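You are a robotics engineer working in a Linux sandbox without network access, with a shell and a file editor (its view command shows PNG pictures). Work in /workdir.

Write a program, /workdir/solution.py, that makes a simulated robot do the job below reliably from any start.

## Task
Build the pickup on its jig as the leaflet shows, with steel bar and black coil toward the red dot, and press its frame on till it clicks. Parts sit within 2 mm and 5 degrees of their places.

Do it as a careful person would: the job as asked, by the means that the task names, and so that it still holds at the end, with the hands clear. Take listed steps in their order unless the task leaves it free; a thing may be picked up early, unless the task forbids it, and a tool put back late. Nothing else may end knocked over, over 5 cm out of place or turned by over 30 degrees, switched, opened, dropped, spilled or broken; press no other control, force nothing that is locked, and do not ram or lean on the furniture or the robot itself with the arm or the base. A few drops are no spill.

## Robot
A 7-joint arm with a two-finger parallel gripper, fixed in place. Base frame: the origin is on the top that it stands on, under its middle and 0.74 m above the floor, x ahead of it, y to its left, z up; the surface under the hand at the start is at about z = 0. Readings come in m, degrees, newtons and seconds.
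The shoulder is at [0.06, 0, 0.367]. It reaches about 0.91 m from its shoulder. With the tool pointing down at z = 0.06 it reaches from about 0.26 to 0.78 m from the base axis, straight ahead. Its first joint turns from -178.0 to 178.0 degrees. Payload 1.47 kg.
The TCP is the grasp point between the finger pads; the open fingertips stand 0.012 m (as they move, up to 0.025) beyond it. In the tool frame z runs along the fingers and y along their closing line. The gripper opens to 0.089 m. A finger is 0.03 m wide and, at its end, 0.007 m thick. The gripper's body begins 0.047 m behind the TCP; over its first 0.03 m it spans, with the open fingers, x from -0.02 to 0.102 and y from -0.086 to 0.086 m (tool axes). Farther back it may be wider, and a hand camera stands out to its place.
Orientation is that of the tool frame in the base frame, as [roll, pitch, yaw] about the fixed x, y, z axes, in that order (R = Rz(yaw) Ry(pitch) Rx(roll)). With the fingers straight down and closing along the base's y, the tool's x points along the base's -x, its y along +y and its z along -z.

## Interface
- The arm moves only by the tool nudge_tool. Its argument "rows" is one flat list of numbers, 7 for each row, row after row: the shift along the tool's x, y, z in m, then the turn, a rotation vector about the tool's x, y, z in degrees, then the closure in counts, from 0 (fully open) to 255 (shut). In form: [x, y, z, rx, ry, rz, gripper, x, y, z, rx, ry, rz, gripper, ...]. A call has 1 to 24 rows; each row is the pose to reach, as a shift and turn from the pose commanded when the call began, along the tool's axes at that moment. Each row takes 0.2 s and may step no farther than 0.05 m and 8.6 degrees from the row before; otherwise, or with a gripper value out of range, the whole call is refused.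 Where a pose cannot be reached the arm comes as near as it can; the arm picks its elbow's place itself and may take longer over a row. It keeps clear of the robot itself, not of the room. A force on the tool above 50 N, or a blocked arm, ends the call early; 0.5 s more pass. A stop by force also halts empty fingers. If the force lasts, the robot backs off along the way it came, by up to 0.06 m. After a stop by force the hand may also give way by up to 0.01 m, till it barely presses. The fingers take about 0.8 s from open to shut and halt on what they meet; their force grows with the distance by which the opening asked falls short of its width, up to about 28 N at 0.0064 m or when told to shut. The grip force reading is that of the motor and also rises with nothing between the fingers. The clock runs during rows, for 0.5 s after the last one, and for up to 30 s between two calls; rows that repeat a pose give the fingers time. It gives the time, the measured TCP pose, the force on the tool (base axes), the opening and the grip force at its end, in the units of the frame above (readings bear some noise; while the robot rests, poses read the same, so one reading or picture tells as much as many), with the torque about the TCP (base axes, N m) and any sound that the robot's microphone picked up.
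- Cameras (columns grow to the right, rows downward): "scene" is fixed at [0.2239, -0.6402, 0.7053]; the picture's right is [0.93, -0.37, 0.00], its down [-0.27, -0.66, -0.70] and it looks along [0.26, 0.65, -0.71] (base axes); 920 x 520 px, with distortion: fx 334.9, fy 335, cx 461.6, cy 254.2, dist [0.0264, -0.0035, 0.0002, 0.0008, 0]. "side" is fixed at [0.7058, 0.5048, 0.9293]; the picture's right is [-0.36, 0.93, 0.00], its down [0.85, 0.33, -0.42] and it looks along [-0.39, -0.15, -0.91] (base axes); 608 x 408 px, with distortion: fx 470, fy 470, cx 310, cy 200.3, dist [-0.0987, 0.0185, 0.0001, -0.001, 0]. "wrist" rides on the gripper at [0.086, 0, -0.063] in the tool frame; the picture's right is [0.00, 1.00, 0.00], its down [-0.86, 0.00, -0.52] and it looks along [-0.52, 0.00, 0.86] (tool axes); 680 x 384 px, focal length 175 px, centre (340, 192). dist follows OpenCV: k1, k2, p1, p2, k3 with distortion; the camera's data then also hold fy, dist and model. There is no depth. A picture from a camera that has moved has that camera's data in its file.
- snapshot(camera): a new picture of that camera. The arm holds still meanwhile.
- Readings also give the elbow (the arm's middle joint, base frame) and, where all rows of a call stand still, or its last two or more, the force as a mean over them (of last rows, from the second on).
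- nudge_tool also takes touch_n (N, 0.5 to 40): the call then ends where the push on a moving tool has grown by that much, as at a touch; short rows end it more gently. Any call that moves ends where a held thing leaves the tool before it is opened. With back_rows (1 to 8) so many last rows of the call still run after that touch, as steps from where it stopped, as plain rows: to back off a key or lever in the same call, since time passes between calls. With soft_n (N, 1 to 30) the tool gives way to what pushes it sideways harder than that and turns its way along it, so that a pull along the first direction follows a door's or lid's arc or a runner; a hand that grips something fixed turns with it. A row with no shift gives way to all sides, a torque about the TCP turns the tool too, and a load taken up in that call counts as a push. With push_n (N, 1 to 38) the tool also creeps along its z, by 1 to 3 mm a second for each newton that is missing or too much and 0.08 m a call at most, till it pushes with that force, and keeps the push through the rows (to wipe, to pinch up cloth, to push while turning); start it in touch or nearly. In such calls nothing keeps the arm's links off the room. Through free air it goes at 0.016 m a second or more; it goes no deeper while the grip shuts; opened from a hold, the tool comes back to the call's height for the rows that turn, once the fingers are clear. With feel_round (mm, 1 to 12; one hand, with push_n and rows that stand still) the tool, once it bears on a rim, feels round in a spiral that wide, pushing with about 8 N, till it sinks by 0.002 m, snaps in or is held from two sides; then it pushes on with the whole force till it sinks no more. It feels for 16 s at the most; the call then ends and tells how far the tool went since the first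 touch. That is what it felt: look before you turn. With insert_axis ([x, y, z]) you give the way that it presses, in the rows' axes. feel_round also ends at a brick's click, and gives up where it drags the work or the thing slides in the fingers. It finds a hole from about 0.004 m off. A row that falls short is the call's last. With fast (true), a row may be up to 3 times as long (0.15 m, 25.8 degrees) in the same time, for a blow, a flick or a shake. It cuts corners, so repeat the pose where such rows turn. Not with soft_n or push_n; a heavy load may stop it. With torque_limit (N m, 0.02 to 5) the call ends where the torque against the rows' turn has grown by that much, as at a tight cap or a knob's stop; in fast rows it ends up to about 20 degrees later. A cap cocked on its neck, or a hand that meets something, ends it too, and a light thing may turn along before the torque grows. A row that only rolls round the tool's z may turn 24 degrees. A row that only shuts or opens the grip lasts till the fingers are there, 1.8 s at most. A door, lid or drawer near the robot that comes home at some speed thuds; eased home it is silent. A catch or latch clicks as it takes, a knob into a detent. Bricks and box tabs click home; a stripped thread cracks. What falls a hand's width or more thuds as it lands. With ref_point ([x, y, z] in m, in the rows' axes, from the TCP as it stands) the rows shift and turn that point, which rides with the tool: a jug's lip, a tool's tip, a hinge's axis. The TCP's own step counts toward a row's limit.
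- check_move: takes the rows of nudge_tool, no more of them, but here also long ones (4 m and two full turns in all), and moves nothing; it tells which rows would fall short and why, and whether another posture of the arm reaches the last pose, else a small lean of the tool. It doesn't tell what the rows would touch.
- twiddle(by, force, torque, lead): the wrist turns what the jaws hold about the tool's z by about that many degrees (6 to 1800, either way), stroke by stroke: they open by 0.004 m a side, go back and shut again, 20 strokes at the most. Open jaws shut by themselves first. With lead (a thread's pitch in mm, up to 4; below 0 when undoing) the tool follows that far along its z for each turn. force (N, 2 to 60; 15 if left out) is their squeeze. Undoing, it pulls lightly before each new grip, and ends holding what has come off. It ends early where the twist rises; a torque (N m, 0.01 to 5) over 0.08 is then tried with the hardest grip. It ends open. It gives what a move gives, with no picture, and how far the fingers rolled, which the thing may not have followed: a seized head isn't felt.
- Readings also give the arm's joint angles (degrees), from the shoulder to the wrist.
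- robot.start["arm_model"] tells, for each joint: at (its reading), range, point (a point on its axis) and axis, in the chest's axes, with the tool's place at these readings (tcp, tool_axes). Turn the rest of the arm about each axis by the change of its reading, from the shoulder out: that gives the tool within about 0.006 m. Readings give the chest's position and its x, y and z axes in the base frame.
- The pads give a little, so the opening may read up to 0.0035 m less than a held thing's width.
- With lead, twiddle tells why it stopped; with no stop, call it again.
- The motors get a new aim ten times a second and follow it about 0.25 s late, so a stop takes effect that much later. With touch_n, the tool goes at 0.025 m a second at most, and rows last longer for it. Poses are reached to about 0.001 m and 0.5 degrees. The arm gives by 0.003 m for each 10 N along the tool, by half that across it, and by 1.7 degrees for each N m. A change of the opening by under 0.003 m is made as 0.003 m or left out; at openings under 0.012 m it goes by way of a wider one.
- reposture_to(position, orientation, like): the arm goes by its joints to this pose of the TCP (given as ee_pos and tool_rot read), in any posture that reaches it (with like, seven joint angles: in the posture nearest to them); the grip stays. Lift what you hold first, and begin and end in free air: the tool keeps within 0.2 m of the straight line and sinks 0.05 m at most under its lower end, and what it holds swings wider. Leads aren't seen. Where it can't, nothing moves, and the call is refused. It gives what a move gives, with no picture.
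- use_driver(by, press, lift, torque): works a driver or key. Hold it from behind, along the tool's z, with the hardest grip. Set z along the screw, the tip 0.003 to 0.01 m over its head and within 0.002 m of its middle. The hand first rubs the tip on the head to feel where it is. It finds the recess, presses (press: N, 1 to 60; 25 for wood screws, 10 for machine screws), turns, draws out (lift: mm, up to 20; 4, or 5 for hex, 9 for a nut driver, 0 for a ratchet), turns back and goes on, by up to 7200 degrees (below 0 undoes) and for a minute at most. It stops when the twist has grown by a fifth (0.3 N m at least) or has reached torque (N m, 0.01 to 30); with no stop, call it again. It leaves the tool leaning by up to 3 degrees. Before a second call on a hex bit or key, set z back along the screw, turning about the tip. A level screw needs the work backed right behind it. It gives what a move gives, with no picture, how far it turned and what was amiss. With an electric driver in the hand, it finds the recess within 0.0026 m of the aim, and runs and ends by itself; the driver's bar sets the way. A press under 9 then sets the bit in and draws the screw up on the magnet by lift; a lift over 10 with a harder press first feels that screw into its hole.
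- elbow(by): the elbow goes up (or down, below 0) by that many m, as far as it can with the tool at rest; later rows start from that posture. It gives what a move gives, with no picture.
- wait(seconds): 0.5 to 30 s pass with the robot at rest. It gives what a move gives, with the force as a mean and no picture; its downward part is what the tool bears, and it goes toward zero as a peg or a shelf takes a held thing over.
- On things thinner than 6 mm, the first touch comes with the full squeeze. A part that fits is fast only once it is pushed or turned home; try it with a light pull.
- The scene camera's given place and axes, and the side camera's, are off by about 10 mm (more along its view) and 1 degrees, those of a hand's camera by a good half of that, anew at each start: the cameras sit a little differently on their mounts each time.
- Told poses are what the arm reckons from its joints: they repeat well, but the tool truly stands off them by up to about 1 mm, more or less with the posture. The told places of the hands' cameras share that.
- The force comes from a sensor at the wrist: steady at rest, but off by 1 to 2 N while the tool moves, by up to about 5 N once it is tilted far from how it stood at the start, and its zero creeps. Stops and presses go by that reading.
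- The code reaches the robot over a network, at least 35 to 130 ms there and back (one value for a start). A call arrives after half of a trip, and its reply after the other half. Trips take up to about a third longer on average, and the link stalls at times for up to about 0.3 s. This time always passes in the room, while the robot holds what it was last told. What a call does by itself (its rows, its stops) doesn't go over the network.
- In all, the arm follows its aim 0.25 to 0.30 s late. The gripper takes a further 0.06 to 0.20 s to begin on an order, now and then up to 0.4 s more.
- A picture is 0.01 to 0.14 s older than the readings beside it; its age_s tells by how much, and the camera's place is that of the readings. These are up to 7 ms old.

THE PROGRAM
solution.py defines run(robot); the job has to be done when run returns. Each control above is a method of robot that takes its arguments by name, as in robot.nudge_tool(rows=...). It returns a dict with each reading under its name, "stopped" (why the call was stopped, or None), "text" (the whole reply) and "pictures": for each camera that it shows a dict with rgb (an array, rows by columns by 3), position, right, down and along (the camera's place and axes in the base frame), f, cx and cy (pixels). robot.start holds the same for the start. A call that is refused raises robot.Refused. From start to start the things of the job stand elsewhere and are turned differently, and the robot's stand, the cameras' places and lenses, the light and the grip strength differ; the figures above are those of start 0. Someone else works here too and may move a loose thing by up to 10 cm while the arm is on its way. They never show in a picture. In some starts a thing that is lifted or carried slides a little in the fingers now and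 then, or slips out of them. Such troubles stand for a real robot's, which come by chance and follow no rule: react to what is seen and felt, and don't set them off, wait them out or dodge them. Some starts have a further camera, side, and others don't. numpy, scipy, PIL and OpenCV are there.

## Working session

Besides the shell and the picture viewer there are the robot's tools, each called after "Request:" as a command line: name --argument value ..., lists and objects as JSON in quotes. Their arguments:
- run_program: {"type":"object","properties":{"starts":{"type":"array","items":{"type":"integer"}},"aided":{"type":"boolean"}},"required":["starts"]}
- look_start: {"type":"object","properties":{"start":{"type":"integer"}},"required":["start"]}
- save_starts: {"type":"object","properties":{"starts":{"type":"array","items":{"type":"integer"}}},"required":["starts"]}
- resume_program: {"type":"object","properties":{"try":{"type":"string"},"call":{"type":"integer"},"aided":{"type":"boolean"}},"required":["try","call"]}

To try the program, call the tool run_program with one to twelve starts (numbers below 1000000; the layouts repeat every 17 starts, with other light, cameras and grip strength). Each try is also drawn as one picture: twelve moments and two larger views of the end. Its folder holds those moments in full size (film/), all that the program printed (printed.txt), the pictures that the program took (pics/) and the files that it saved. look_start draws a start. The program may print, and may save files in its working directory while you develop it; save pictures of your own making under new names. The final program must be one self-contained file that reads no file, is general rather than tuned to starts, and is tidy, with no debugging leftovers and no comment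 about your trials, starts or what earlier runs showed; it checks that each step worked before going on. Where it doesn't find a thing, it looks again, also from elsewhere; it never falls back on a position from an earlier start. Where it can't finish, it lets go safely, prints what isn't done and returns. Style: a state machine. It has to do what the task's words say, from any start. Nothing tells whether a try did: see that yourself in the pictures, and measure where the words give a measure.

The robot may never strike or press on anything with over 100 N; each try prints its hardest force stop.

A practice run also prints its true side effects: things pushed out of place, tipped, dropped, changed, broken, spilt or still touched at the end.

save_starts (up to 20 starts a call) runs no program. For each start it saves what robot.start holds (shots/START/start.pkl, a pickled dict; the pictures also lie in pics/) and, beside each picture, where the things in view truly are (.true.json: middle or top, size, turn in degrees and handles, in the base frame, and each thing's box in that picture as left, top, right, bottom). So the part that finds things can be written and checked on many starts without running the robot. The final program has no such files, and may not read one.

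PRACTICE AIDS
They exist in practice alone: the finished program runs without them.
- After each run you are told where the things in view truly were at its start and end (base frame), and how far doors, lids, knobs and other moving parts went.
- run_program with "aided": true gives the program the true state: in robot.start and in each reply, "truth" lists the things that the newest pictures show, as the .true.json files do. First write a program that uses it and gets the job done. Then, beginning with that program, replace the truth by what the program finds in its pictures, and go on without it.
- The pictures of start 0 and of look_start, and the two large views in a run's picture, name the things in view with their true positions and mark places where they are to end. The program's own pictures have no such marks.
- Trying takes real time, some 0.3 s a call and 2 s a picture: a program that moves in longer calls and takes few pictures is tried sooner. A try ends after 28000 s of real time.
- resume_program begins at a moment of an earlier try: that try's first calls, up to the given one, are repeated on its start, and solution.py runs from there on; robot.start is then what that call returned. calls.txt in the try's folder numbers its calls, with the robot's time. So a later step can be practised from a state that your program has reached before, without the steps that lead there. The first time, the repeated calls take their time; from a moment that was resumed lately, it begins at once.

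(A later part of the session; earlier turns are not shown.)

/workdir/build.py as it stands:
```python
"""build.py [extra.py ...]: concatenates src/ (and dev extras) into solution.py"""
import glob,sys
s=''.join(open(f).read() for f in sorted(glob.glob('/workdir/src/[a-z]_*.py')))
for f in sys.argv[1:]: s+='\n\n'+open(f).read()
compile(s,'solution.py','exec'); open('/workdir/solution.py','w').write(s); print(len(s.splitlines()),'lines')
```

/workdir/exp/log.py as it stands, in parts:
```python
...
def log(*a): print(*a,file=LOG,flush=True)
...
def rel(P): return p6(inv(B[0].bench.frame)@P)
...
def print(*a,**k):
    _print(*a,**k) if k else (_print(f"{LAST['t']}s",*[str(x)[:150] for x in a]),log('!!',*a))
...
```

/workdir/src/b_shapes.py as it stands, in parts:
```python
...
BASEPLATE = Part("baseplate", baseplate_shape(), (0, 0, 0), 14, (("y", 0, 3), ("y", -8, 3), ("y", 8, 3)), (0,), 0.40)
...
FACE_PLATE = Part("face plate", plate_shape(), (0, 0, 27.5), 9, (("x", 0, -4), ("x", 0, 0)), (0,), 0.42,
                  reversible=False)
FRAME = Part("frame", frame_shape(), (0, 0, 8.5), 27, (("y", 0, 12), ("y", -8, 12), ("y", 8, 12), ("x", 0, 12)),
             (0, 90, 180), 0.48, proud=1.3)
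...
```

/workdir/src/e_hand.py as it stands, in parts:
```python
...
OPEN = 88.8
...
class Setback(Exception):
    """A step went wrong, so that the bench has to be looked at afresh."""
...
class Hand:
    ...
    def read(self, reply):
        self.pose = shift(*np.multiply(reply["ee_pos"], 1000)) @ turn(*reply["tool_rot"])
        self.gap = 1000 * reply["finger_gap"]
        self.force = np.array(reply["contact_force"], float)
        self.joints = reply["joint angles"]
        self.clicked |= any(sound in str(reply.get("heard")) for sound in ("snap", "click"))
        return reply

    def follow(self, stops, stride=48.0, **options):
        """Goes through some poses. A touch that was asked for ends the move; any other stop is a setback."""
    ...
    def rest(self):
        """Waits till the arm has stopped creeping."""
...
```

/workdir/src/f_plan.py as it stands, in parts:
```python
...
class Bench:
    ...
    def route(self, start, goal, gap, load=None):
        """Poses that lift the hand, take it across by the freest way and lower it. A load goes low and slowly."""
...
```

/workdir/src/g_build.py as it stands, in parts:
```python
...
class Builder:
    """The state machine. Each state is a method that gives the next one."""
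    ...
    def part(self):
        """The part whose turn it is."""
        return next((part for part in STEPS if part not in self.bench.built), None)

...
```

View /workdir/v/a.png

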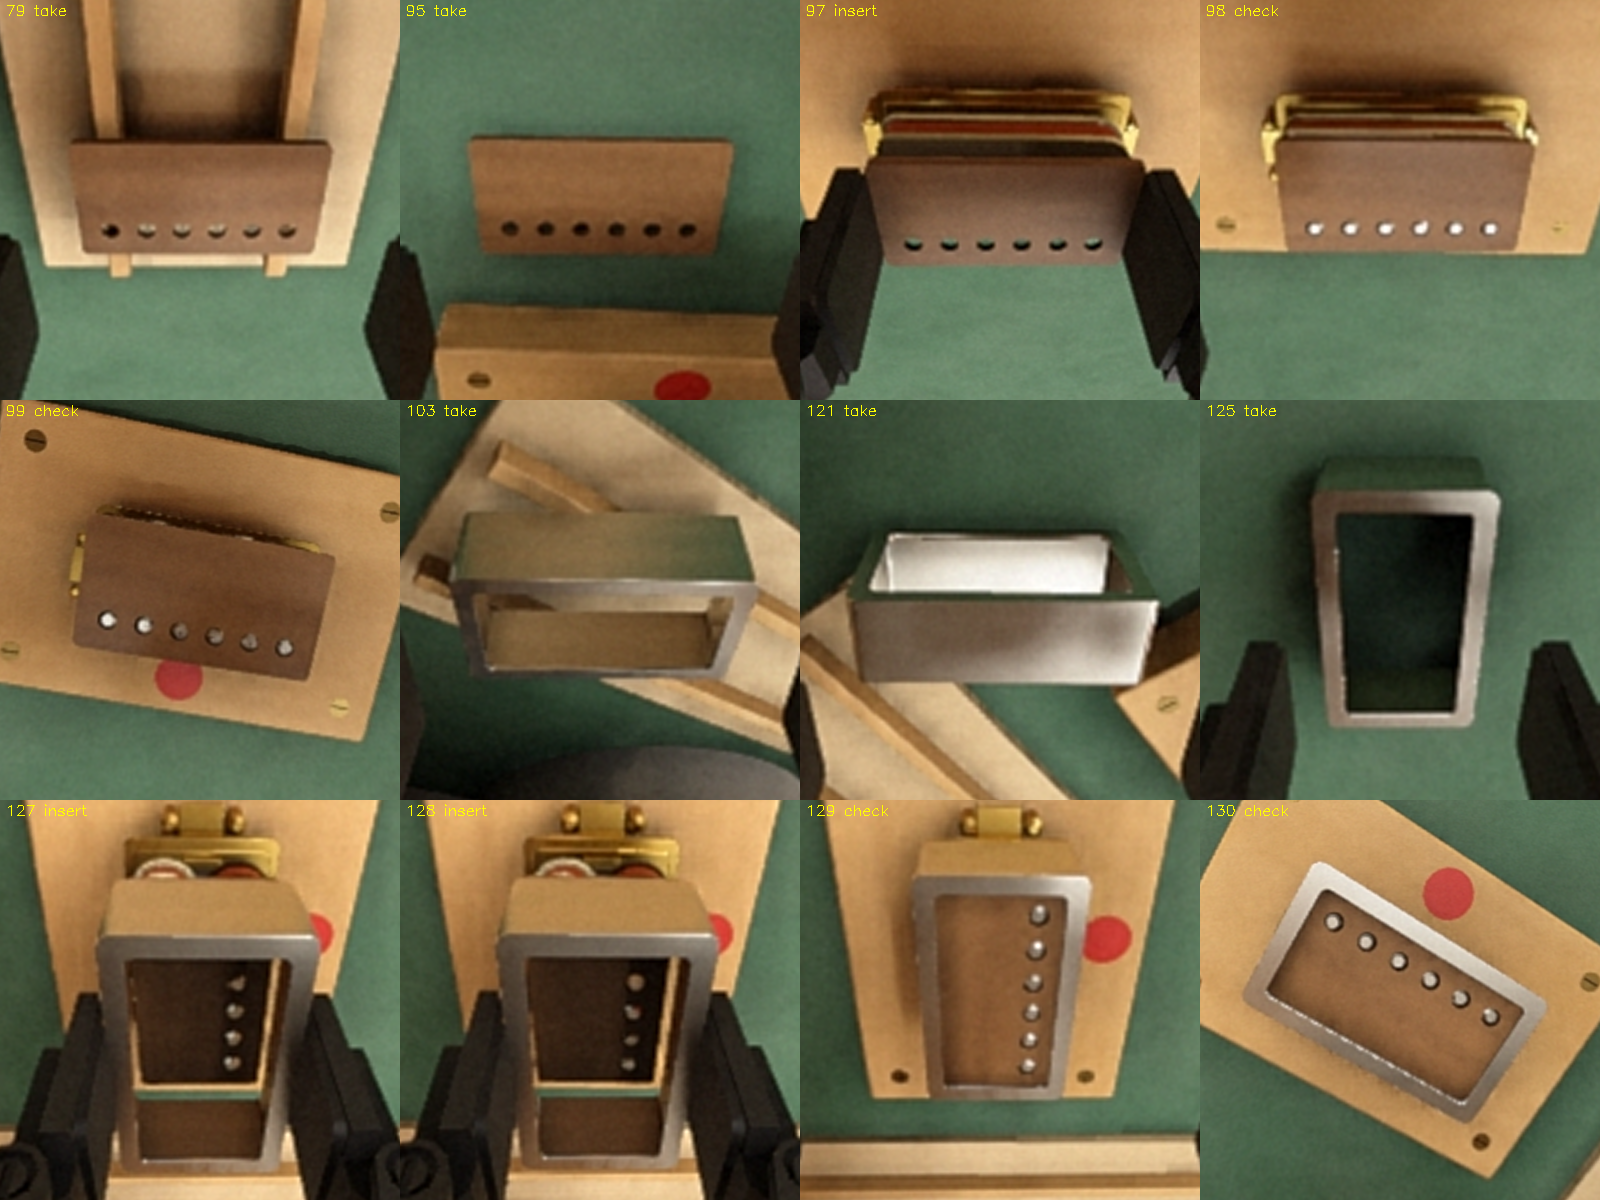

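View /workdir/runs/035_start86/film.png

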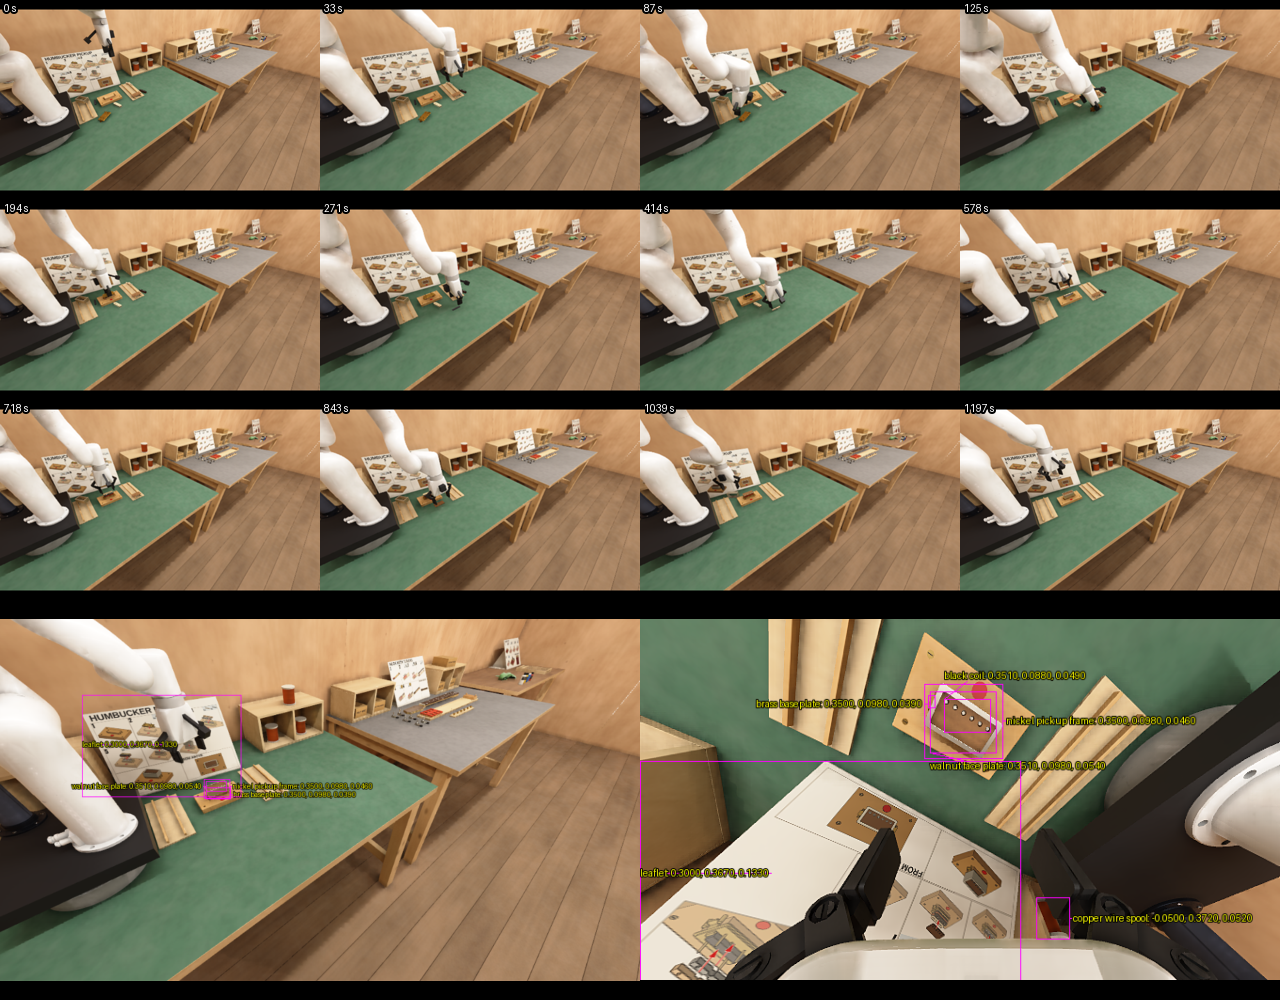

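```bash
cd /workdir && for s in 89 91 82; do echo "== $s"; grep -m1 -B12 -A22 '^!! Setback' runs/035_start$s/log.txt | grep -v "unw" | cut -c1-200; done; echo; python3 - <<'E'
import glob,re,collections
import numpy as np
D=collections.defaultdict(list)
for f in sorted(glob.glob('/workdir/runs/03[45]*/log.txt')):
    L=open(f).read()
    for m in re.finditer(r'\] insert ([a-z ]+?) q[^\n]*\n((?:[ !][^\n]*\n)*)',L):
        D[m.group(1)].append(len(re.findall(r'   insert \[',m.group(2))))
for k,v in D.items(): print(k,dict(collections.Counter(v)))
print(sum('] press' in open(f).read() for f in glob.glob('/workdir/runs/03[45]*/log.txt')))
E
```

```text
== 89
   presence magnet 1.43
   seated? magnet True [ 0.9  0.1  1.2 -0.5  0.   0.5]
[232.4s c181 v28] inspect spacer q [ 18   4   2 164   1  12  18]
   examine 0.59 [258.5  -9.9   0.3   3.6  -0.1  64.4]
   plan (True, 58, 4.0, array([ -0. ,  12. ,  22.9, 180. ,   0. ,  90. ]), 'tilt', 0)
[249.5s c193 v31] take spacer q [  0  47  10  91 -11  42 -45]
   share [90]
   gap 58.1 [-0.1 -0.4  0.3]
[268.1s c206 v32] approach spacer q [12 52 -6 88  7 40 29]
   presence baseplate 1.0
   presence magnet 0.85
[273.9s c210 v33] insert spacer q [-12  12  20 154 -14  16 -69]
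!! Setback in 'insert': the fingers aren't holding the spacer
[276.4s c213 v34] recover spacer q [ -4  15  19 151 -18  16 -58]
   stop stopped in row 1: the held thing left the tool; the commande [400.9 118.2  81.5] [-0.2  0.1 -0.3]
!! Setback in 'recover': stopped in row 1: the held thing left the tool; the commanded pose is now the measured one
[278.0s c215 v34] recover spacer q [ -4  15  19 151 -18  16 -58]
[282.9s c219 v34] survey spacer q [ -8   4  27 152  -4  25 -68]
   presence baseplate 0.95
   presence magnet 1.17
   presence spacer 1.33
   seated? spacer True [-0.3 -0.5 -0.  -0.5 -0.2  0.6]
   presence steel bar -0.38
   found steel bar:[-167, -13, 10, 101, 0, 82] cream coil:[-158, -94, 13, 12, -9, -59] black coil:[-66, -144, 0, 1, 0, 113] face plate:[170, -90, 16, 0, 0, 0] frame:[62, -134, 0, -1, 0, -71]
[337.6s c266 v46] inspect steel bar q [  27   23  -29  118   16   43 -103]
   examine 0.44 [-166.2  -12.4    9.6   80.3    0.8   81.7]
   plan (array([  25. , -260. ,   10. ,   37.3,    0. ,    0. ]), np.float64(58.0), 4.5, array([   0. ,   24.8,    1.3, -180. ,  -66. ,  -90. ]), 'tilt', 24)
[372.0s c287 v51] take steel bar q [ 14   4  20 163 -18  31 171]
   share [76]
   gap 58.1 [-0.1 -0.3  0.1]
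[397.2s c306 v52] relay steel bar q [ 14  10   6 165  21  27   8]
   stop stopped in row 13: the force on the tool changed by as much  [ 426.1 -144.1   26.4] [ 0.3 -0.4  0.4]
[410.9s c313 v52] inspect steel bar q [ 34  32 -45 145 -41  10 125]
== 91
   in hand 0.91 [-0.1  0.3  0.1] [ 0.8  0.5 -0.2] base [ 0.4 -0.2 -0.1]
   stop stopped in row 14: the force on the tool changed by as much  [400.8 197.6  63.4] [ 0.3 -0.2  0.5]
   insert [ 0.3 -0.  -0.1] [ 0.3 -0.2  0.5] 10.0
[344.2s c248 v34] check magnet q [ 28  14   2 145  -4  20  34]
   presence magnet 1.52
   seated? magnet True [ 0.8  0.1  0.7  0.2 -0.8  0.2]
[348.1s c253 v36] inspect spacer q [ 30  10   5 155  -3  15  38]
   examine 0.75 [  62.7   80.8    0.    -1.2   -0.1 -118.5]
   plan (array([ 150., -260.,   -0.,    0.,    0.,   -0.]), 7.5, 4.5, array([  0. ,   0. ,  26.5, 180. ,   0. ,   0. ]), 'tilt', 0)
[368.1s c266 v39] take spacer q [ 12  32  23 122 -24  30 -47]
   share [90]
   gap 0.0 [-0.1  0.1  0.8]
!! Setback in 'take': the fingers aren't holding the spacer
[396.7s c285 v40] recover spacer q [ 48  39 -12 121  21  22 137]
[402.4s c288 v40] survey spacer q [ 54  23 -19 124  14  34 143]
   presence baseplate 0.93
   presence magnet 1.22
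   presence spacer 0.07
   found spacer:[33, 84, 0, -1, 0, -115] steel bar:[145, 40, 16, 0, 0, -106] cream coil:[-18, 92, 0, 0, -1, 71] black coil:[258, 34, 0, 2, 0, -19] face plate:[170, -90, 16, 1, 0, 0] frame:[62, -153, 0
[471.2s c340 v52] inspect spacer q [ 25  22 -16 117  10  42 -87]
   examine 0.74 [  32.8   84.2    0.     0.4    0.1 -115.1]
   plan (array([ 175., -210.,    0.,    0.,    0.,   -0.]), 7.5, 4.5, array([  0. ,   0. ,  26.5, 180. ,   0. ,   0. ]), 'tilt', 0)
[494.6s c352 v55] take spacer q [ 76  33 -34 126  36  31  75]
   share [98]
   gap 7.3 [ 0.1 -0.3  0.8]
[516.6s c368 v56] relay spacer q [ 80  42 -39 124  52  32 117]
   stop stopped in row 12: the force on the tool changed by as much  [574.2 -14.   26.6] [ 0.  -0.2  1.3]
[529.3s c374 v56] inspect spacer q [ 23  39 -24 116  29  31 -21]
   examine 1.0 [ 174.4 -211.4   -0.1   -0.4    0.2   -0.3]
   plan (True, 58, 4.0, array([ -0. ,  12. ,  22.9, 180. ,   0. ,  90. ]), 'tilt', 0)
[548.8s c387 v59] take spacer q [ 40  44 -44 115  47  41  66]
== 82
   examine 0.77 [ -25.2 -264.3   -0.2   -0.7   -0.3   -1.2]
   plan (True, 58, 4.0, array([ -0. ,  12. ,  22.9, 180. ,   0. ,  90. ]), 'tilt', 0)
[303.0s c235 v36] take spacer q [ -38   26   20  131  -19   25 -143]
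   share [97]
   gap 58.0 [ 1.  -0.5  1.6]
[334.4s c258 v37] approach spacer q [  0  31 -14 134  24  18  56]
   presence baseplate 0.99
   presence magnet 1.03
[343.6s c264 v38] insert spacer q [ -8  26  20 131 -19  26 -62]
   in hand 1.61 [-0.1  0.1  1.3] [ 0.4 -0.1  0.2] base [ 0.4  0.  -0.4]
   stop stopped in row 1: the held thing left the tool; the commande [501.4 169.3  79.2] [0.6 0.  0.3]
!! Setback in 'insert': stopped in row 1: the held thing left the tool; the commanded pose is now the measured one
[356.8s c278 v39] recover spacer q [  0  29  19 126 -21  28 -53]
[360.8s c281 v39] survey spacer q [ -3  22  24 127 -16  34 -57]
   presence baseplate 0.98
   presence magnet 1.01
   presence spacer 1.29
   seated? spacer True [-0.2  0.2  0.1 -0.4 -0.2  0.8]
   presence steel bar -0.64
   found steel bar:[-25, -144, 0, -3, 0, 50] cream coil:[-127, 15, 11, 1, -18, -166] black coil:[127, -16, 16, 90, 1, -103] face plate:[170, -89, 17, 0, 0, -180] frame:[48, -147, 0, 0, 0, 129]
[421.3s c328 v51] inspect steel bar q [  9  38  -7  91   6  52 -90]
   examine 0.68 [ -25.3 -143.7   -0.5    1.7   -0.3   50.3]
   plan (True, 58, 4.0, array([ -0. , -12. ,  22.9, 180. ,   0. ,  90. ]), 'tilt', 0)
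[442.2s c338 v54] take steel bar q [ 42  25 -34 139  35  24  58]
   share [92]
   gap 58.0 [ 0.8 -0.2 -0.1]
[468.5s c360 v55] approach steel bar q [ 28  29 -21 138  36  18  15]
   presence baseplate 1.04
   presence spacer 1.53
   presence magnet 1.06
[474.1s c363 v56] insert steel bar q [ 10  23   0 134   0  24 -80]
   in hand 1.76 [ 0.1  0.1 -0.1] [ 0.2  0.1 -0. ] base [ 0.1  0.2 -0.1]

baseplate {1: 24}
magnet {1: 19, 4: 1, 2: 4}
spacer {3: 1, 2: 4, 1: 17, 0: 2}
steel bar {1: 21, 2: 2}
cream coil {3: 2, 1: 21}
black coil {1: 19, 2: 3, 4: 1}
face plate {1: 22, 2: 2}
frame {1: 19, 2: 3, 3: 1}
23
```

```bash
cd /workdir
cat > exp/drop.py <<'E'
_RNG=[None]; _N=[0]; _MOST=4
_travel=Builder.travel
def _droptravel(s,goal):
    if _RNG[0] is None: _RNG[0]=np.random.default_rng(int(s.robot.start['pictures']['wrist']['rgb'].astype(int).sum()))
    r=_RNG[0]
    odds={BASEPLATE:0.3,FRAME:0.3,FACE_PLATE:0.25}.get(s.transfer and s.transfer.part,0.16)
    if s.held and LAST['state']!='recover' and _N[0]<_MOST and r.random()<odds*(0.6 if LAST['state']!='relay' else 1):
        poses=s.bench.route(s.hand.aim,goal,s.hand.gap,s.held); k=r.integers(1,len(poses)+1)
        s.hand.follow(poses[:k]); _N[0]+=1
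        log('   DROP',s.transfer.part.name,rel(s.hand.pose@s.held.pose))
        keep=s.hand.closure; s.hand.closure=int(np.clip(255*(1-(s.hand.gap+3.5)/OPEN),0,255))
        try: s.hand.follow(poses[k:k+2] or [s.hand.aim])
        except Setback: pass
        s.hand.rest(); s.held=None
        raise Setback('DROP '+s.transfer.part.name)
    _travel(s,goal)
Builder.travel=_droptravel
Builder.SETBACKS=13
E
python3 build.py exp/log.py exp/drop.py
```

```text
1876 lines
```

Request:
run_program --starts '[0,1,2,3,4,5,6,7,8,9,10,11]'

```text
start 0: the program ran to its end; ended at 1021 s after 812 calls; force stops 0; side effects: none; picture: runs/036_start0/film.png
truly, at the start (base frame, m): brass baseplate middle [0.409, 0.29, 0.014], turned 100.0 degrees; bar magnet middle [0.497, 0.4, 0.003], turned -156.0 degrees; steel keeper bar middle [0.144, 0.376, 0.009], turned -47.0 degrees; maple spacer middle [0.219, 0.592, 0.003], turned 49.0 degrees; black coil middle [0.356, 0.641, 0.021], turned -63.0 degrees; cream coil middle [0.151, 0.489, 0.006], turned -72.0 degrees; walnut face plate middle [0.504, 0.514, 0.018], turned 45.0 degrees; nickel pickup frame middle [0.233, 0.324, 0.028], turned 45.0 degrees
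truly, at the end (base frame, m): brass baseplate middle [0.32, 0.458, 0.039], turned 45.0 degrees; bar magnet middle [0.321, 0.459, 0.039], turned -135.0 degrees; steel keeper bar middle [0.327, 0.452, 0.039], turned -135.0 degrees; maple spacer middle [0.314, 0.465, 0.038], turned -135.0 degrees; black coil middle [0.327, 0.452, 0.049], turned 45.0 degrees; cream coil middle [0.314, 0.465, 0.047], turned 45.0 degrees; walnut face plate middle [0.32, 0.458, 0.054], turned 45.0 degrees; nickel pickup frame middle [0.32, 0.458, 0.046], turned 45.0 degrees; leaflet middle [0.118, 0.67, 0.133], turned 46.0 degrees
194.3s Setback in 'approach': DROP magnet
374.1s Setback in 'approach': DROP spacer
1019.5s The pickup is built and its frame has clicked.
views 117 real 690 cpu 40

start 1: the program ran to its end; ended at 1676 s after 1260 calls; force stops 0; side effects: none; picture: runs/036_start1/film.png
truly, at the start (base frame, m): brass baseplate middle [0.262, -0.056, 0.014], turned -145.0 degrees; bar magnet middle [0.254, 0.126, 0.003], turned -100.0 degrees; steel keeper bar middle [0.31, 0.163, 0.003], turned -179.0 degrees; maple spacer middle [0.549, 0.181, 0.018], turned 130.0 degrees; black coil middle [0.59, 0.026, 0.007], turned 109.0 degrees; cream coil middle [0.366, -0.003, 0.006], turned 110.0 degrees; walnut face plate middle [0.52, 0.007, 0.018], turned 0.0 degrees; nickel pickup frame middle [0.191, 0.175, 0.028], turned -55.0 degrees; leaflet middle [0.3, 0.367, 0.133], turned -7.0 degrees; copper wire spool middle [-0.08, 0.384, 0.22], turned 0.0 degrees; copper wire spool middle [-0.05, 0.372, 0.052], turned 0.0 degrees
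truly, at the end (base frame, m): brass baseplate middle [0.35, 0.098, 0.039], turned -180.0 degrees; bar magnet middle [0.35, 0.097, 0.038], turned 0.0 degrees; steel keeper bar middle [0.351, 0.088, 0.039], turned 0.0 degrees; maple spacer middle [0.35, 0.107, 0.038], turned 0.0 degrees; black coil middle [0.35, 0.102, 0.06], turned 0.0 degrees; cream coil middle [0.351, 0.107, 0.047], turned 0.0 degrees; walnut face plate middle [0.52, 0.007, 0.018], turned 0.0 degrees; nickel pickup frame middle [0.191, 0.175, 0.028], turned -55.0 degrees; leaflet middle [0.3, 0.367, 0.133], turned -7.0 degrees
124.9s Setback in 'relay': DROP baseplate
761.0s Setback in 'insert': DROP black coil
844.0s Setback in 'inspect': the black coil isn't where it was
929.3s Setback in 'inspect': the black coil isn't where it was
1010.9s Setback in 'inspect': the black coil isn't where it was
1093.2s Setback in 'inspect': the black coil isn't where it was
1180.1s Setback in 'inspect': the black coil isn't where it was
1256.5s Setback in 'inspect': the black coil isn't where it was
1343.9s Setback in 'inspect': the black coil isn't where it was
1420.2s Setback in 'inspect': the black coil isn't where it was
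1503.6s Setback in 'inspect': the black coil isn't where it was
1585.2s Setback in 'inspect': the black coil isn't where it was
1673.2s Setback in 'inspect': the black coil isn't where it was
1673.2s Not done: the black coil isn't in its seat; the face plate isn't in its seat; the frame isn't in its seat; the frame hasn't clicked.
views 250 real 1062 cpu 99

start 2: the program ran to its end; ended at 2447 s after 1753 calls; force stops 0; side effects: none; picture: runs/036_start2/film.png
truly, at the start (base frame, m): brass baseplate middle [0.495, -0.053, 0.014], turned -2.0 degrees; bar magnet middle [0.585, -0.055, 0.003], turned -11.0 degrees; steel keeper bar middle [0.414, 0.022, 0.003], turned -130.0 degrees; maple spacer middle [0.718, 0.074, 0.003], turned -86.0 degrees; black coil middle [0.58, 0.151, 0.018], turned 104.0 degrees; cream coil middle [0.324, 0.263, 0.006], turned 2.0 degrees; walnut face plate middle [0.62, 0.007, 0.018], turned 0.0 degrees; nickel pickup frame middle [0.316, 0.147, 0.025], turned 119.0 degrees
truly, at the end (base frame, m): brass baseplate middle [0.45, 0.097, 0.039], turned 0.0 degrees; bar magnet middle [0.45, 0.097, 0.039], turned 0.0 degrees; steel keeper bar middle [0.45, 0.087, 0.039], turned 180.0 degrees; maple spacer middle [0.45, 0.106, 0.039], turned 0.0 degrees; black coil middle [0.449, 0.088, 0.049], turned 0.0 degrees; cream coil middle [0.45, 0.106, 0.047], turned 0.0 degrees; walnut face plate middle [0.49, -0.037, 0.003], turned 1.0 degrees; nickel pickup frame middle [0.477, -0.038, 0.012], turned 0.0 degrees
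277.6s Setback in 'approach': stopped in row 6: the held thing left the tool; the commanded pose is now the measured one
420.7s Setback in 'relay': DROP spacer
1036.5s Setback in 'approach': DROP face plate
1285.7s Setback in 'relay': stopped in row 4: the held thing left the tool; the commanded pose is now the measured one
1463.5s Setback in 'insert': DROP frame
1579.4s Setback in 'approach': the baseplate isn't to be seen in its seat
1709.3s Setback in 'survey': the face plate isn't to be seen
1829.7s Setback in 'survey': the face plate isn't to be seen
1953.3s Setback in 'survey': the face plate isn't to be seen
2076.6s Setback in 'survey': the face plate isn't to be seen
2199.5s Setback in 'survey': the face plate isn't to be seen
2323.6s Setback in 'survey': the face plate isn't to be seen
2441.2s Setback in 'survey': the face plate isn't to be seen
2441.2s Not done: the face plate isn't in its seat; the frame isn't in its seat; the frame hasn't clicked.
views 316 real 1477 cpu 127

start 3: the program ran to its end; ended at 1412 s after 1081 calls; force stops 0; side effects: none; picture: runs/036_start3/film.png
truly, at the start (base frame, m): brass baseplate middle [0.466, -0.089, 0.014], turned 49.0 degrees; bar magnet middle [0.538, -0.009, 0.003], turned 174.0 degrees; steel keeper bar middle [0.433, 0.223, 0.003], turned 154.0 degrees; maple spacer middle [0.675, -0.044, 0.003], turned -89.0 degrees; black coil middle [0.698, 0.05, 0.007], turned 139.0 degrees; cream coil middle [0.585, 0.243, 0.006], turned -19.0 degrees; walnut face plate middle [0.62, 0.007, 0.018], turned 0.0 degrees; nickel pickup frame middle [0.323, -0.078, 0.012], turned -122.0 degrees; leaflet middle [0.431, 0.4, 0.133], turned -2.0 degrees
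truly, at the end (base frame, m): brass baseplate middle [0.45, 0.098, 0.039], turned 0.0 degrees; bar magnet middle [0.451, 0.098, 0.039], turned 180.0 degrees; steel keeper bar middle [0.451, 0.088, 0.039], turned 180.0 degrees; maple spacer middle [0.451, 0.107, 0.038], turned -180.0 degrees; black coil middle [0.451, 0.089, 0.049], turned 0.0 degrees; cream coil middle [0.451, 0.107, 0.047], turned 0.0 degrees; walnut face plate middle [0.451, 0.098, 0.054], turned 0.0 degrees; nickel pickup frame middle [0.45, 0.098, 0.046], turned -180.0 degrees; leaflet middle [0.431, 0.4, 0.133], turned -2.0 degrees
313.2s Setback in 'approach': stopped in row 12: the held thing left the tool; the commanded pose is now the measured one
589.8s Setback in 'relay': stopped in row 15: the held thing left the tool; the commanded pose is now the measured one
708.2s Setback in 'approach': DROP cream coil
824.3s Setback in 'relay': stopped in row 5: the held thing left the tool; the commanded pose is now the measured one
920.0s Setback in 'inspect': the cream coil isn't where it was
1410.2s The pickup is built and its frame has clicked.
views 164 real 924 cpu 58

start 4: the program ran to its end; ended at 1540 s after 1186 calls; force stops 0; side effects: none; picture: runs/036_start4/film.png
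truly, at the start (base frame, m): brass baseplate middle [0.431, 0.214, 0.014], turned 159.0 degrees; bar magnet middle [0.333, 0.176, 0.003], turned 164.0 degrees; steel keeper bar middle [0.236, 0.084, 0.01], turned 82.0 degrees; maple spacer middle [0.659, 0.087, 0.003], turned 64.0 degrees; black coil middle [0.334, -0.047, 0.007], turned 114.0 degrees; cream coil middle [0.241, 0.003, 0.018], turned -58.0 degrees; walnut face plate middle [0.57, 0.007, 0.018], turned 0.0 degrees; nickel pickup frame middle [0.462, -0.037, 0.012], turned 109.0 degrees; leaflet middle [0.386, 0.384, 0.133], turned -4.0 degrees; copper wire spool middle [-0.03, 0.384, 0.22], turned 0.0 degrees; copper wire spool middle [0.0, 0.372, 0.052], turned 0.0 degrees
truly, at the end (base frame, m): brass baseplate middle [0.4, 0.098, 0.039], turned 180.0 degrees; bar magnet middle [0.401, 0.098, 0.039], turned 1.0 degrees; steel keeper bar middle [0.4, 0.088, 0.039], turned 180.0 degrees; maple spacer middle [0.401, 0.107, 0.038], turned 180.0 degrees; black coil middle [0.401, 0.088, 0.049], turned 0.0 degrees; cream coil middle [0.401, 0.107, 0.047], turned 0.0 degrees; walnut face plate middle [0.401, 0.098, 0.054], turned 0.0 degrees; nickel pickup frame middle [0.4, 0.098, 0.046], turned 180.0 degrees; leaflet middle [0.386, 0.384, 0.133], turned -4.0 degrees
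197.1s Setback in 'approach': DROP magnet
333.6s Setback in 'relay': DROP magnet
470.2s Setback in 'relay': DROP magnet
616.7s Setback in 'relay': DROP magnet
1538.7s The pickup is built and its frame has clicked.
views 174 real 968 cpu 64

start 5: the program ran to its end; ended at 2011 s after 1474 calls; force stops 0; side effects: none; picture: runs/036_start5/film.png
truly, at the start (base frame, m): brass baseplate middle [0.229, -0.092, 0.02], turned 112.0 degrees; bar magnet middle [0.299, -0.008, 0.015], turned -50.0 degrees; steel keeper bar middle [0.437, -0.226, 0.009], turned 13.0 degrees; maple spacer middle [0.574, -0.133, 0.003], turned 151.0 degrees; black coil middle [0.267, -0.244, 0.007], turned -80.0 degrees; cream coil middle [0.183, -0.213, 0.006], turned 117.0 degrees; walnut face plate middle [0.408, -0.327, 0.018], turned -45.0 degrees; nickel pickup frame middle [0.4, -0.006, 0.012], turned -23.0 degrees
truly, at the end (base frame, m): brass baseplate middle [0.351, -0.144, 0.039], turned -45.0 degrees; bar magnet middle [0.351, -0.144, 0.039], turned 135.0 degrees; steel keeper bar middle [0.344, -0.151, 0.039], turned -45.0 degrees; maple spacer middle [0.358, -0.138, 0.039], turned -45.0 degrees; black coil middle [0.267, -0.244, 0.007], turned -80.0 degrees; cream coil middle [0.359, -0.138, 0.047], turned -45.0 degrees; walnut face plate middle [0.408, -0.328, 0.018], turned -45.0 degrees; nickel pickup frame middle [0.4, -0.006, 0.012], turned -23.0 degrees
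174.4s Setback in 'insert': DROP baseplate
285.2s Setback in 'relay': DROP baseplate
482.4s Setback in 'relay': DROP magnet
963.6s Setback in 'insert': DROP cream coil
1079.1s Setback in 'survey': the spacer isn't to be seen
1199.6s Setback in 'survey': the spacer isn't to be seen
1310.1s Setback in 'survey': the spacer isn't to be seen
1428.8s Setback in 'survey': the spacer isn't to be seen
1536.9s Setback in 'survey': the spacer isn't to be seen
1655.2s Setback in 'survey': the spacer isn't to be seen
1767.3s Setback in 'survey': the spacer isn't to be seen
1887.5s Setback in 'survey': the spacer isn't to be seen
2000.9s Setback in 'survey': the spacer isn't to be seen
2000.9s Not done: the spacer isn't in its seat; the cream coil isn't in its seat; the black coil isn't in its seat; the face plate isn't in its seat; the fram
views 294 real 1290 cpu 192

start 6: the program ran to its end; ended at 1441 s after 1026 calls; force stops 0; side effects: none; picture: runs/036_start6/film.png
truly, at the start (base frame, m): brass baseplate middle [0.273, 0.105, 0.02], turned -170.0 degrees; bar magnet middle [0.531, 0.163, 0.014], turned 17.0 degrees; steel keeper bar middle [0.545, 0.237, 0.019], turned 74.0 degrees; maple spacer middle [0.463, 0.278, 0.003], turned -118.0 degrees; black coil middle [0.658, 0.231, 0.007], turned 161.0 degrees; cream coil middle [0.382, 0.289, 0.006], turned 72.0 degrees; walnut face plate middle [0.57, 0.107, 0.018], turned 0.0 degrees; nickel pickup frame middle [0.462, 0.044, 0.012], turned 95.0 degrees
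truly, at the end (base frame, m): brass baseplate middle [0.4, 0.198, 0.039], turned -180.0 degrees; bar magnet middle [0.31, 0.191, 0.003], turned -77.0 degrees; steel keeper bar middle [0.545, 0.237, 0.019], turned 74.0 degrees; maple spacer middle [0.463, 0.278, 0.003], turned -118.0 degrees; black coil middle [0.658, 0.231, 0.007], turned 161.0 degrees; cream coil middle [0.382, 0.289, 0.006], turned 72.0 degrees; walnut face plate middle [0.57, 0.107, 0.018], turned 0.0 degrees; nickel pickup frame middle [0.462, 0.044, 0.012], turned 95.0 degrees; leaflet middle [0.457, 0.455, 0.133], turned 4.0 degrees; copper wire spool middle [0.0, 0.472, 0.052], turned 0.0 degrees
293.9s Setback in 'insert': stopped in row 1: the held thing left the tool; the commanded pose is now the measured one
387.9s Setback in 'inspect': there is no way to take the magnet
479.9s Setback in 'inspect': there is no way to take the magnet
579.2s Setback in 'inspect': there is no way to take the magnet
672.5s Setback in 'inspect': there is no way to take the magnet
770.0s Setback in 'inspect': there is no way to take the magnet
864.5s Setback in 'inspect': there is no way to take the magnet
964.7s Setback in 'inspect': there is no way to take the magnet
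1058.8s Setback in 'inspect': there is no way to take the magnet
1160.1s Setback in 'inspect': there is no way to take the magnet
1252.9s Setback in 'inspect': there is no way to take the magnet
1351.2s Setback in 'inspect': there is no way to take the magnet
1437.4s Setback in 'inspect': there is no way to take the magnet
1437.4s Not done: the magnet isn't in its seat; the spacer isn't in its seat; the steel bar isn't in its seat; the cream coil isn't in its seat; the black coi
views 213 real 881 cpu 119

start 7: the program ran to its end; ended at 1255 s after 950 calls; force stops 0; side effects: none; picture: runs/036_start7/film.png
truly, at the start (base frame, m): brass baseplate middle [0.362, -0.114, 0.014], turned -172.0 degrees; bar magnet middle [0.607, 0.008, 0.003], turned 89.0 degrees; steel keeper bar middle [0.511, 0.236, 0.003], turned 10.0 degrees; maple spacer middle [0.747, 0.154, 0.003], turned 127.0 degrees; black coil middle [0.609, 0.199, 0.01], turned 92.0 degrees; cream coil middle [0.402, 0.192, 0.009], turned 172.0 degrees; walnut face plate middle [0.67, 0.007, 0.018], turned 0.0 degrees; nickel pickup frame middle [0.5, -0.082, 0.012], turned 155.0 degrees; leaflet middle [0.468, 0.39, 0.133], turned 2.0 degrees
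truly, at the end (base frame, m): brass baseplate middle [0.5, 0.098, 0.039], turned -180.0 degrees; bar magnet middle [0.501, 0.098, 0.039], turned 180.0 degrees; steel keeper bar middle [0.501, 0.088, 0.039], turned 180.0 degrees; maple spacer middle [0.5, 0.108, 0.038], turned 0.0 degrees; black coil middle [0.501, 0.088, 0.049], turned 0.0 degrees; cream coil middle [0.501, 0.107, 0.047], turned 0.0 degrees; walnut face plate middle [0.501, 0.098, 0.054], turned 0.0 degrees; nickel pickup frame middle [0.5, 0.098, 0.046], turned -180.0 degrees; leaflet middle [0.468, 0.39, 0.133], turned 2.0 degrees
380.5s Setback in 'insert': DROP spacer
697.5s Setback in 'relay': DROP black coil
1253.7s The pickup is built and its frame has clicked.
views 133 real 839 cpu 45

start 8: the program ran to its end; ended at 1247 s after 916 calls; force stops 0; side effects: none; picture: runs/036_start8/film.png
truly, at the start (base frame, m): brass baseplate middle [0.324, -0.07, 0.014], turned 53.0 degrees; bar magnet middle [0.342, 0.066, 0.003], turned -167.0 degrees; steel keeper bar middle [0.393, 0.24, 0.003], turned 12.0 degrees; maple spacer middle [0.487, 0.164, 0.017], turned 165.0 degrees; black coil middle [0.601, 0.01, 0.007], turned 144.0 degrees; cream coil middle [0.264, 0.269, 0.006], turned 10.0 degrees; walnut face plate middle [0.52, 0.057, 0.018], turned 0.0 degrees; nickel pickup frame middle [0.446, 0.021, 0.012], turned -77.0 degrees
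truly, at the end (base frame, m): brass baseplate middle [0.35, 0.148, 0.039], turned 0.0 degrees; bar magnet middle [0.351, 0.148, 0.039], turned -179.0 degrees; steel keeper bar middle [0.351, 0.138, 0.039], turned 0.0 degrees; maple spacer middle [0.351, 0.157, 0.038], turned 0.0 degrees; black coil middle [0.351, 0.138, 0.049], turned 1.0 degrees; cream coil middle [0.351, 0.157, 0.047], turned 0.0 degrees; walnut face plate middle [0.35, 0.148, 0.054], turned 0.0 degrees; nickel pickup frame middle [0.35, 0.148, 0.046], turned 0.0 degrees; leaflet middle [0.356, 0.434, 0.133], turned 3.0 degrees
626.2s Setback in 'relay': DROP black coil
745.6s Setback in 'relay': stopped in row 4: the held thing left the tool; the commanded pose is now the measured one
850.4s Setback in 'inspect': the black coil isn't where it was
1245.5s The pickup is built and its frame has clicked.
views 134 real 897 cpu 40

start 9: the program ran to its end; ended at 2325 s after 1591 calls; force stops 0; side effects: none; picture: runs/036_start9/film.png
truly, at the start (base frame, m): brass baseplate middle [0.262, 0.071, 0.017], turned 167.0 degrees; bar magnet middle [0.362, -0.041, 0.003], turned 159.0 degrees; steel keeper bar middle [0.261, 0.189, 0.003], turned -120.0 degrees; maple spacer middle [0.429, 0.249, 0.003], turned -110.0 degrees; black coil middle [0.344, 0.262, 0.007], turned 61.0 degrees; cream coil middle [0.346, 0.062, 0.006], turned 106.0 degrees; walnut face plate middle [0.52, 0.057, 0.018], turned 0.0 degrees; nickel pickup frame middle [0.46, -0.008, 0.012], turned -24.0 degrees; leaflet middle [0.367, 0.437, 0.133], turned 6.0 degrees; copper wire spool middle [-0.08, 0.434, 0.22], turned 0.0 degrees
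truly, at the end (base frame, m): brass baseplate middle [0.349, 0.147, 0.039], turned 180.0 degrees; bar magnet middle [0.349, 0.147, 0.039], turned 180.0 degrees; steel keeper bar middle [0.349, 0.138, 0.039], turned 179.0 degrees; maple spacer middle [0.349, 0.157, 0.038], turned -1.0 degrees; black coil middle [0.349, 0.138, 0.049], turned -1.0 degrees; cream coil middle [0.349, 0.157, 0.047], turned -1.0 degrees; walnut face plate middle [0.351, 0.161, 0.054], turned -2.0 degrees; nickel pickup frame middle [0.46, -0.008, 0.012], turned -24.0 degrees
759.5s Setback in 'inspect': the face plate isn't where it was
885.1s Setback in 'survey': the baseplate isn't to be seen
1021.4s Setback in 'survey': the baseplate isn't to be seen
1169.2s Setback in 'survey': the baseplate isn't to be seen
1299.0s Setback in 'survey': the spacer isn't to be seen
1431.9s Setback in 'survey': the baseplate isn't to be seen
1562.6s Setback in 'survey': the spacer isn't to be seen
1682.2s Setback in 'survey': the spacer isn't to be seen
1805.2s Setback in 'survey': the baseplate isn't to be seen
1930.8s Setback in 'survey': the spacer isn't to be seen
2051.3s Setback in 'survey': the spacer isn't to be seen
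2177.7s Setback in 'survey': the baseplate isn't to be seen
2313.8s Setback in 'survey': the spacer isn't to be seen
2313.8s Not done: the spacer isn't in its seat; the cream coil isn't in its seat; the face plate isn't in its seat; the frame isn't in its seat; the frame has
views 323 real 1550 cpu 312

start 10: the program ran to its end; ended at 1139 s after 859 calls; force stops 0; side effects: none; picture: runs/036_start10/film.png
truly, at the start (base frame, m): brass baseplate middle [0.254, 0.359, 0.018], turned 119.0 degrees; bar magnet middle [0.582, 0.526, 0.006], turned -17.0 degrees; steel keeper bar middle [0.352, 0.392, 0.003], turned -114.0 degrees; maple spacer middle [0.322, 0.602, 0.003], turned 147.0 degrees; black coil middle [0.27, 0.571, 0.007], turned -106.0 degrees; cream coil middle [0.243, 0.484, 0.006], turned -101.0 degrees; walnut face plate middle [0.504, 0.514, 0.018], turned 45.0 degrees; nickel pickup frame middle [0.407, 0.29, 0.012], turned 84.0 degrees
truly, at the end (base frame, m): brass baseplate middle [0.32, 0.458, 0.039], turned -135.0 degrees; bar magnet middle [0.32, 0.459, 0.039], turned -135.0 degrees; steel keeper bar middle [0.327, 0.452, 0.039], turned -135.0 degrees; maple spacer middle [0.314, 0.465, 0.038], turned 45.0 degrees; black coil middle [0.327, 0.452, 0.049], turned 45.0 degrees; cream coil middle [0.314, 0.465, 0.047], turned 45.0 degrees; walnut face plate middle [0.32, 0.459, 0.054], turned 45.0 degrees; nickel pickup frame middle [0.32, 0.458, 0.046], turned 45.0 degrees; leaflet middle [0.113, 0.649, 0.133], turned 53.0 degrees
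122.6s Setback in 'relay': the fingers aren't holding the baseplate
252.3s Setback in 'insert': DROP baseplate
731.1s Setback in 'relay': DROP cream coil
1137.5s The pickup is built and its frame has clicked.
views 129 real 795 cpu 47

start 11: the program ran to its end; ended at 2045 s after 1403 calls; force stops 0; side effects: none; picture: runs/036_start11/film.png
truly, at the start (base frame, m): brass baseplate middle [0.408, -0.11, 0.014], turned 163.0 degrees; bar magnet middle [0.585, -0.106, 0.003], turned 130.0 degrees; steel keeper bar middle [0.32, 0.21, 0.003], turned 161.0 degrees; maple spacer middle [0.705, -0.085, 0.003], turned -138.0 degrees; black coil middle [0.47, 0.137, 0.007], turned 83.0 degrees; cream coil middle [0.272, -0.137, 0.006], turned 63.0 degrees; walnut face plate middle [0.62, -0.043, 0.018], turned 0.0 degrees; nickel pickup frame middle [0.383, 0.129, 0.012], turned -167.0 degrees
truly, at the end (base frame, m): brass baseplate middle [0.45, 0.047, 0.039], turned -180.0 degrees; bar magnet middle [0.451, 0.047, 0.039], turned -180.0 degrees; steel keeper bar middle [0.451, 0.037, 0.039], turned -180.0 degrees; maple spacer middle [0.451, 0.056, 0.039], turned 0.0 degrees; black coil middle [0.47, 0.137, 0.007], turned 83.0 degrees; cream coil middle [0.451, 0.057, 0.047], turned 0.0 degrees; walnut face plate middle [0.62, -0.043, 0.018], turned 0.0 degrees; nickel pickup frame middle [0.383, 0.129, 0.012], turned -167.0 degrees; leaflet middle [0.484, 0.355, 0.133], turned 2.0 degrees
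440.2s Setback in 'insert': DROP cream coil
557.9s Setback in 'survey': the spacer isn't to be seen
725.7s Setback in 'take': the baseplate has been moved
844.4s Setback in 'survey': the spacer isn't to be seen
972.5s Setback in 'survey': the spacer isn't to be seen
1096.1s Setback in 'survey': the spacer isn't to be seen
1218.3s Setback in 'survey': the spacer isn't to be seen
1374.7s Setback in 'inspect': the baseplate isn't where it was
1497.2s Setback in 'survey': the spacer isn't to be seen
1622.3s Setback in 'survey': the spacer isn't to be seen
1751.5s Setback in 'survey': the spacer isn't to be seen
1876.1s Setback in 'survey': the spacer isn't to be seen
2041.9s Setback in 'inspect': the baseplate isn't where it was
2041.9s Not done: the baseplate isn't in its seat; the magnet isn't in its seat; the spacer isn't in its seat; the steel bar isn't in its seat; the cream coil
views 299 real 1367 cpu 240
```

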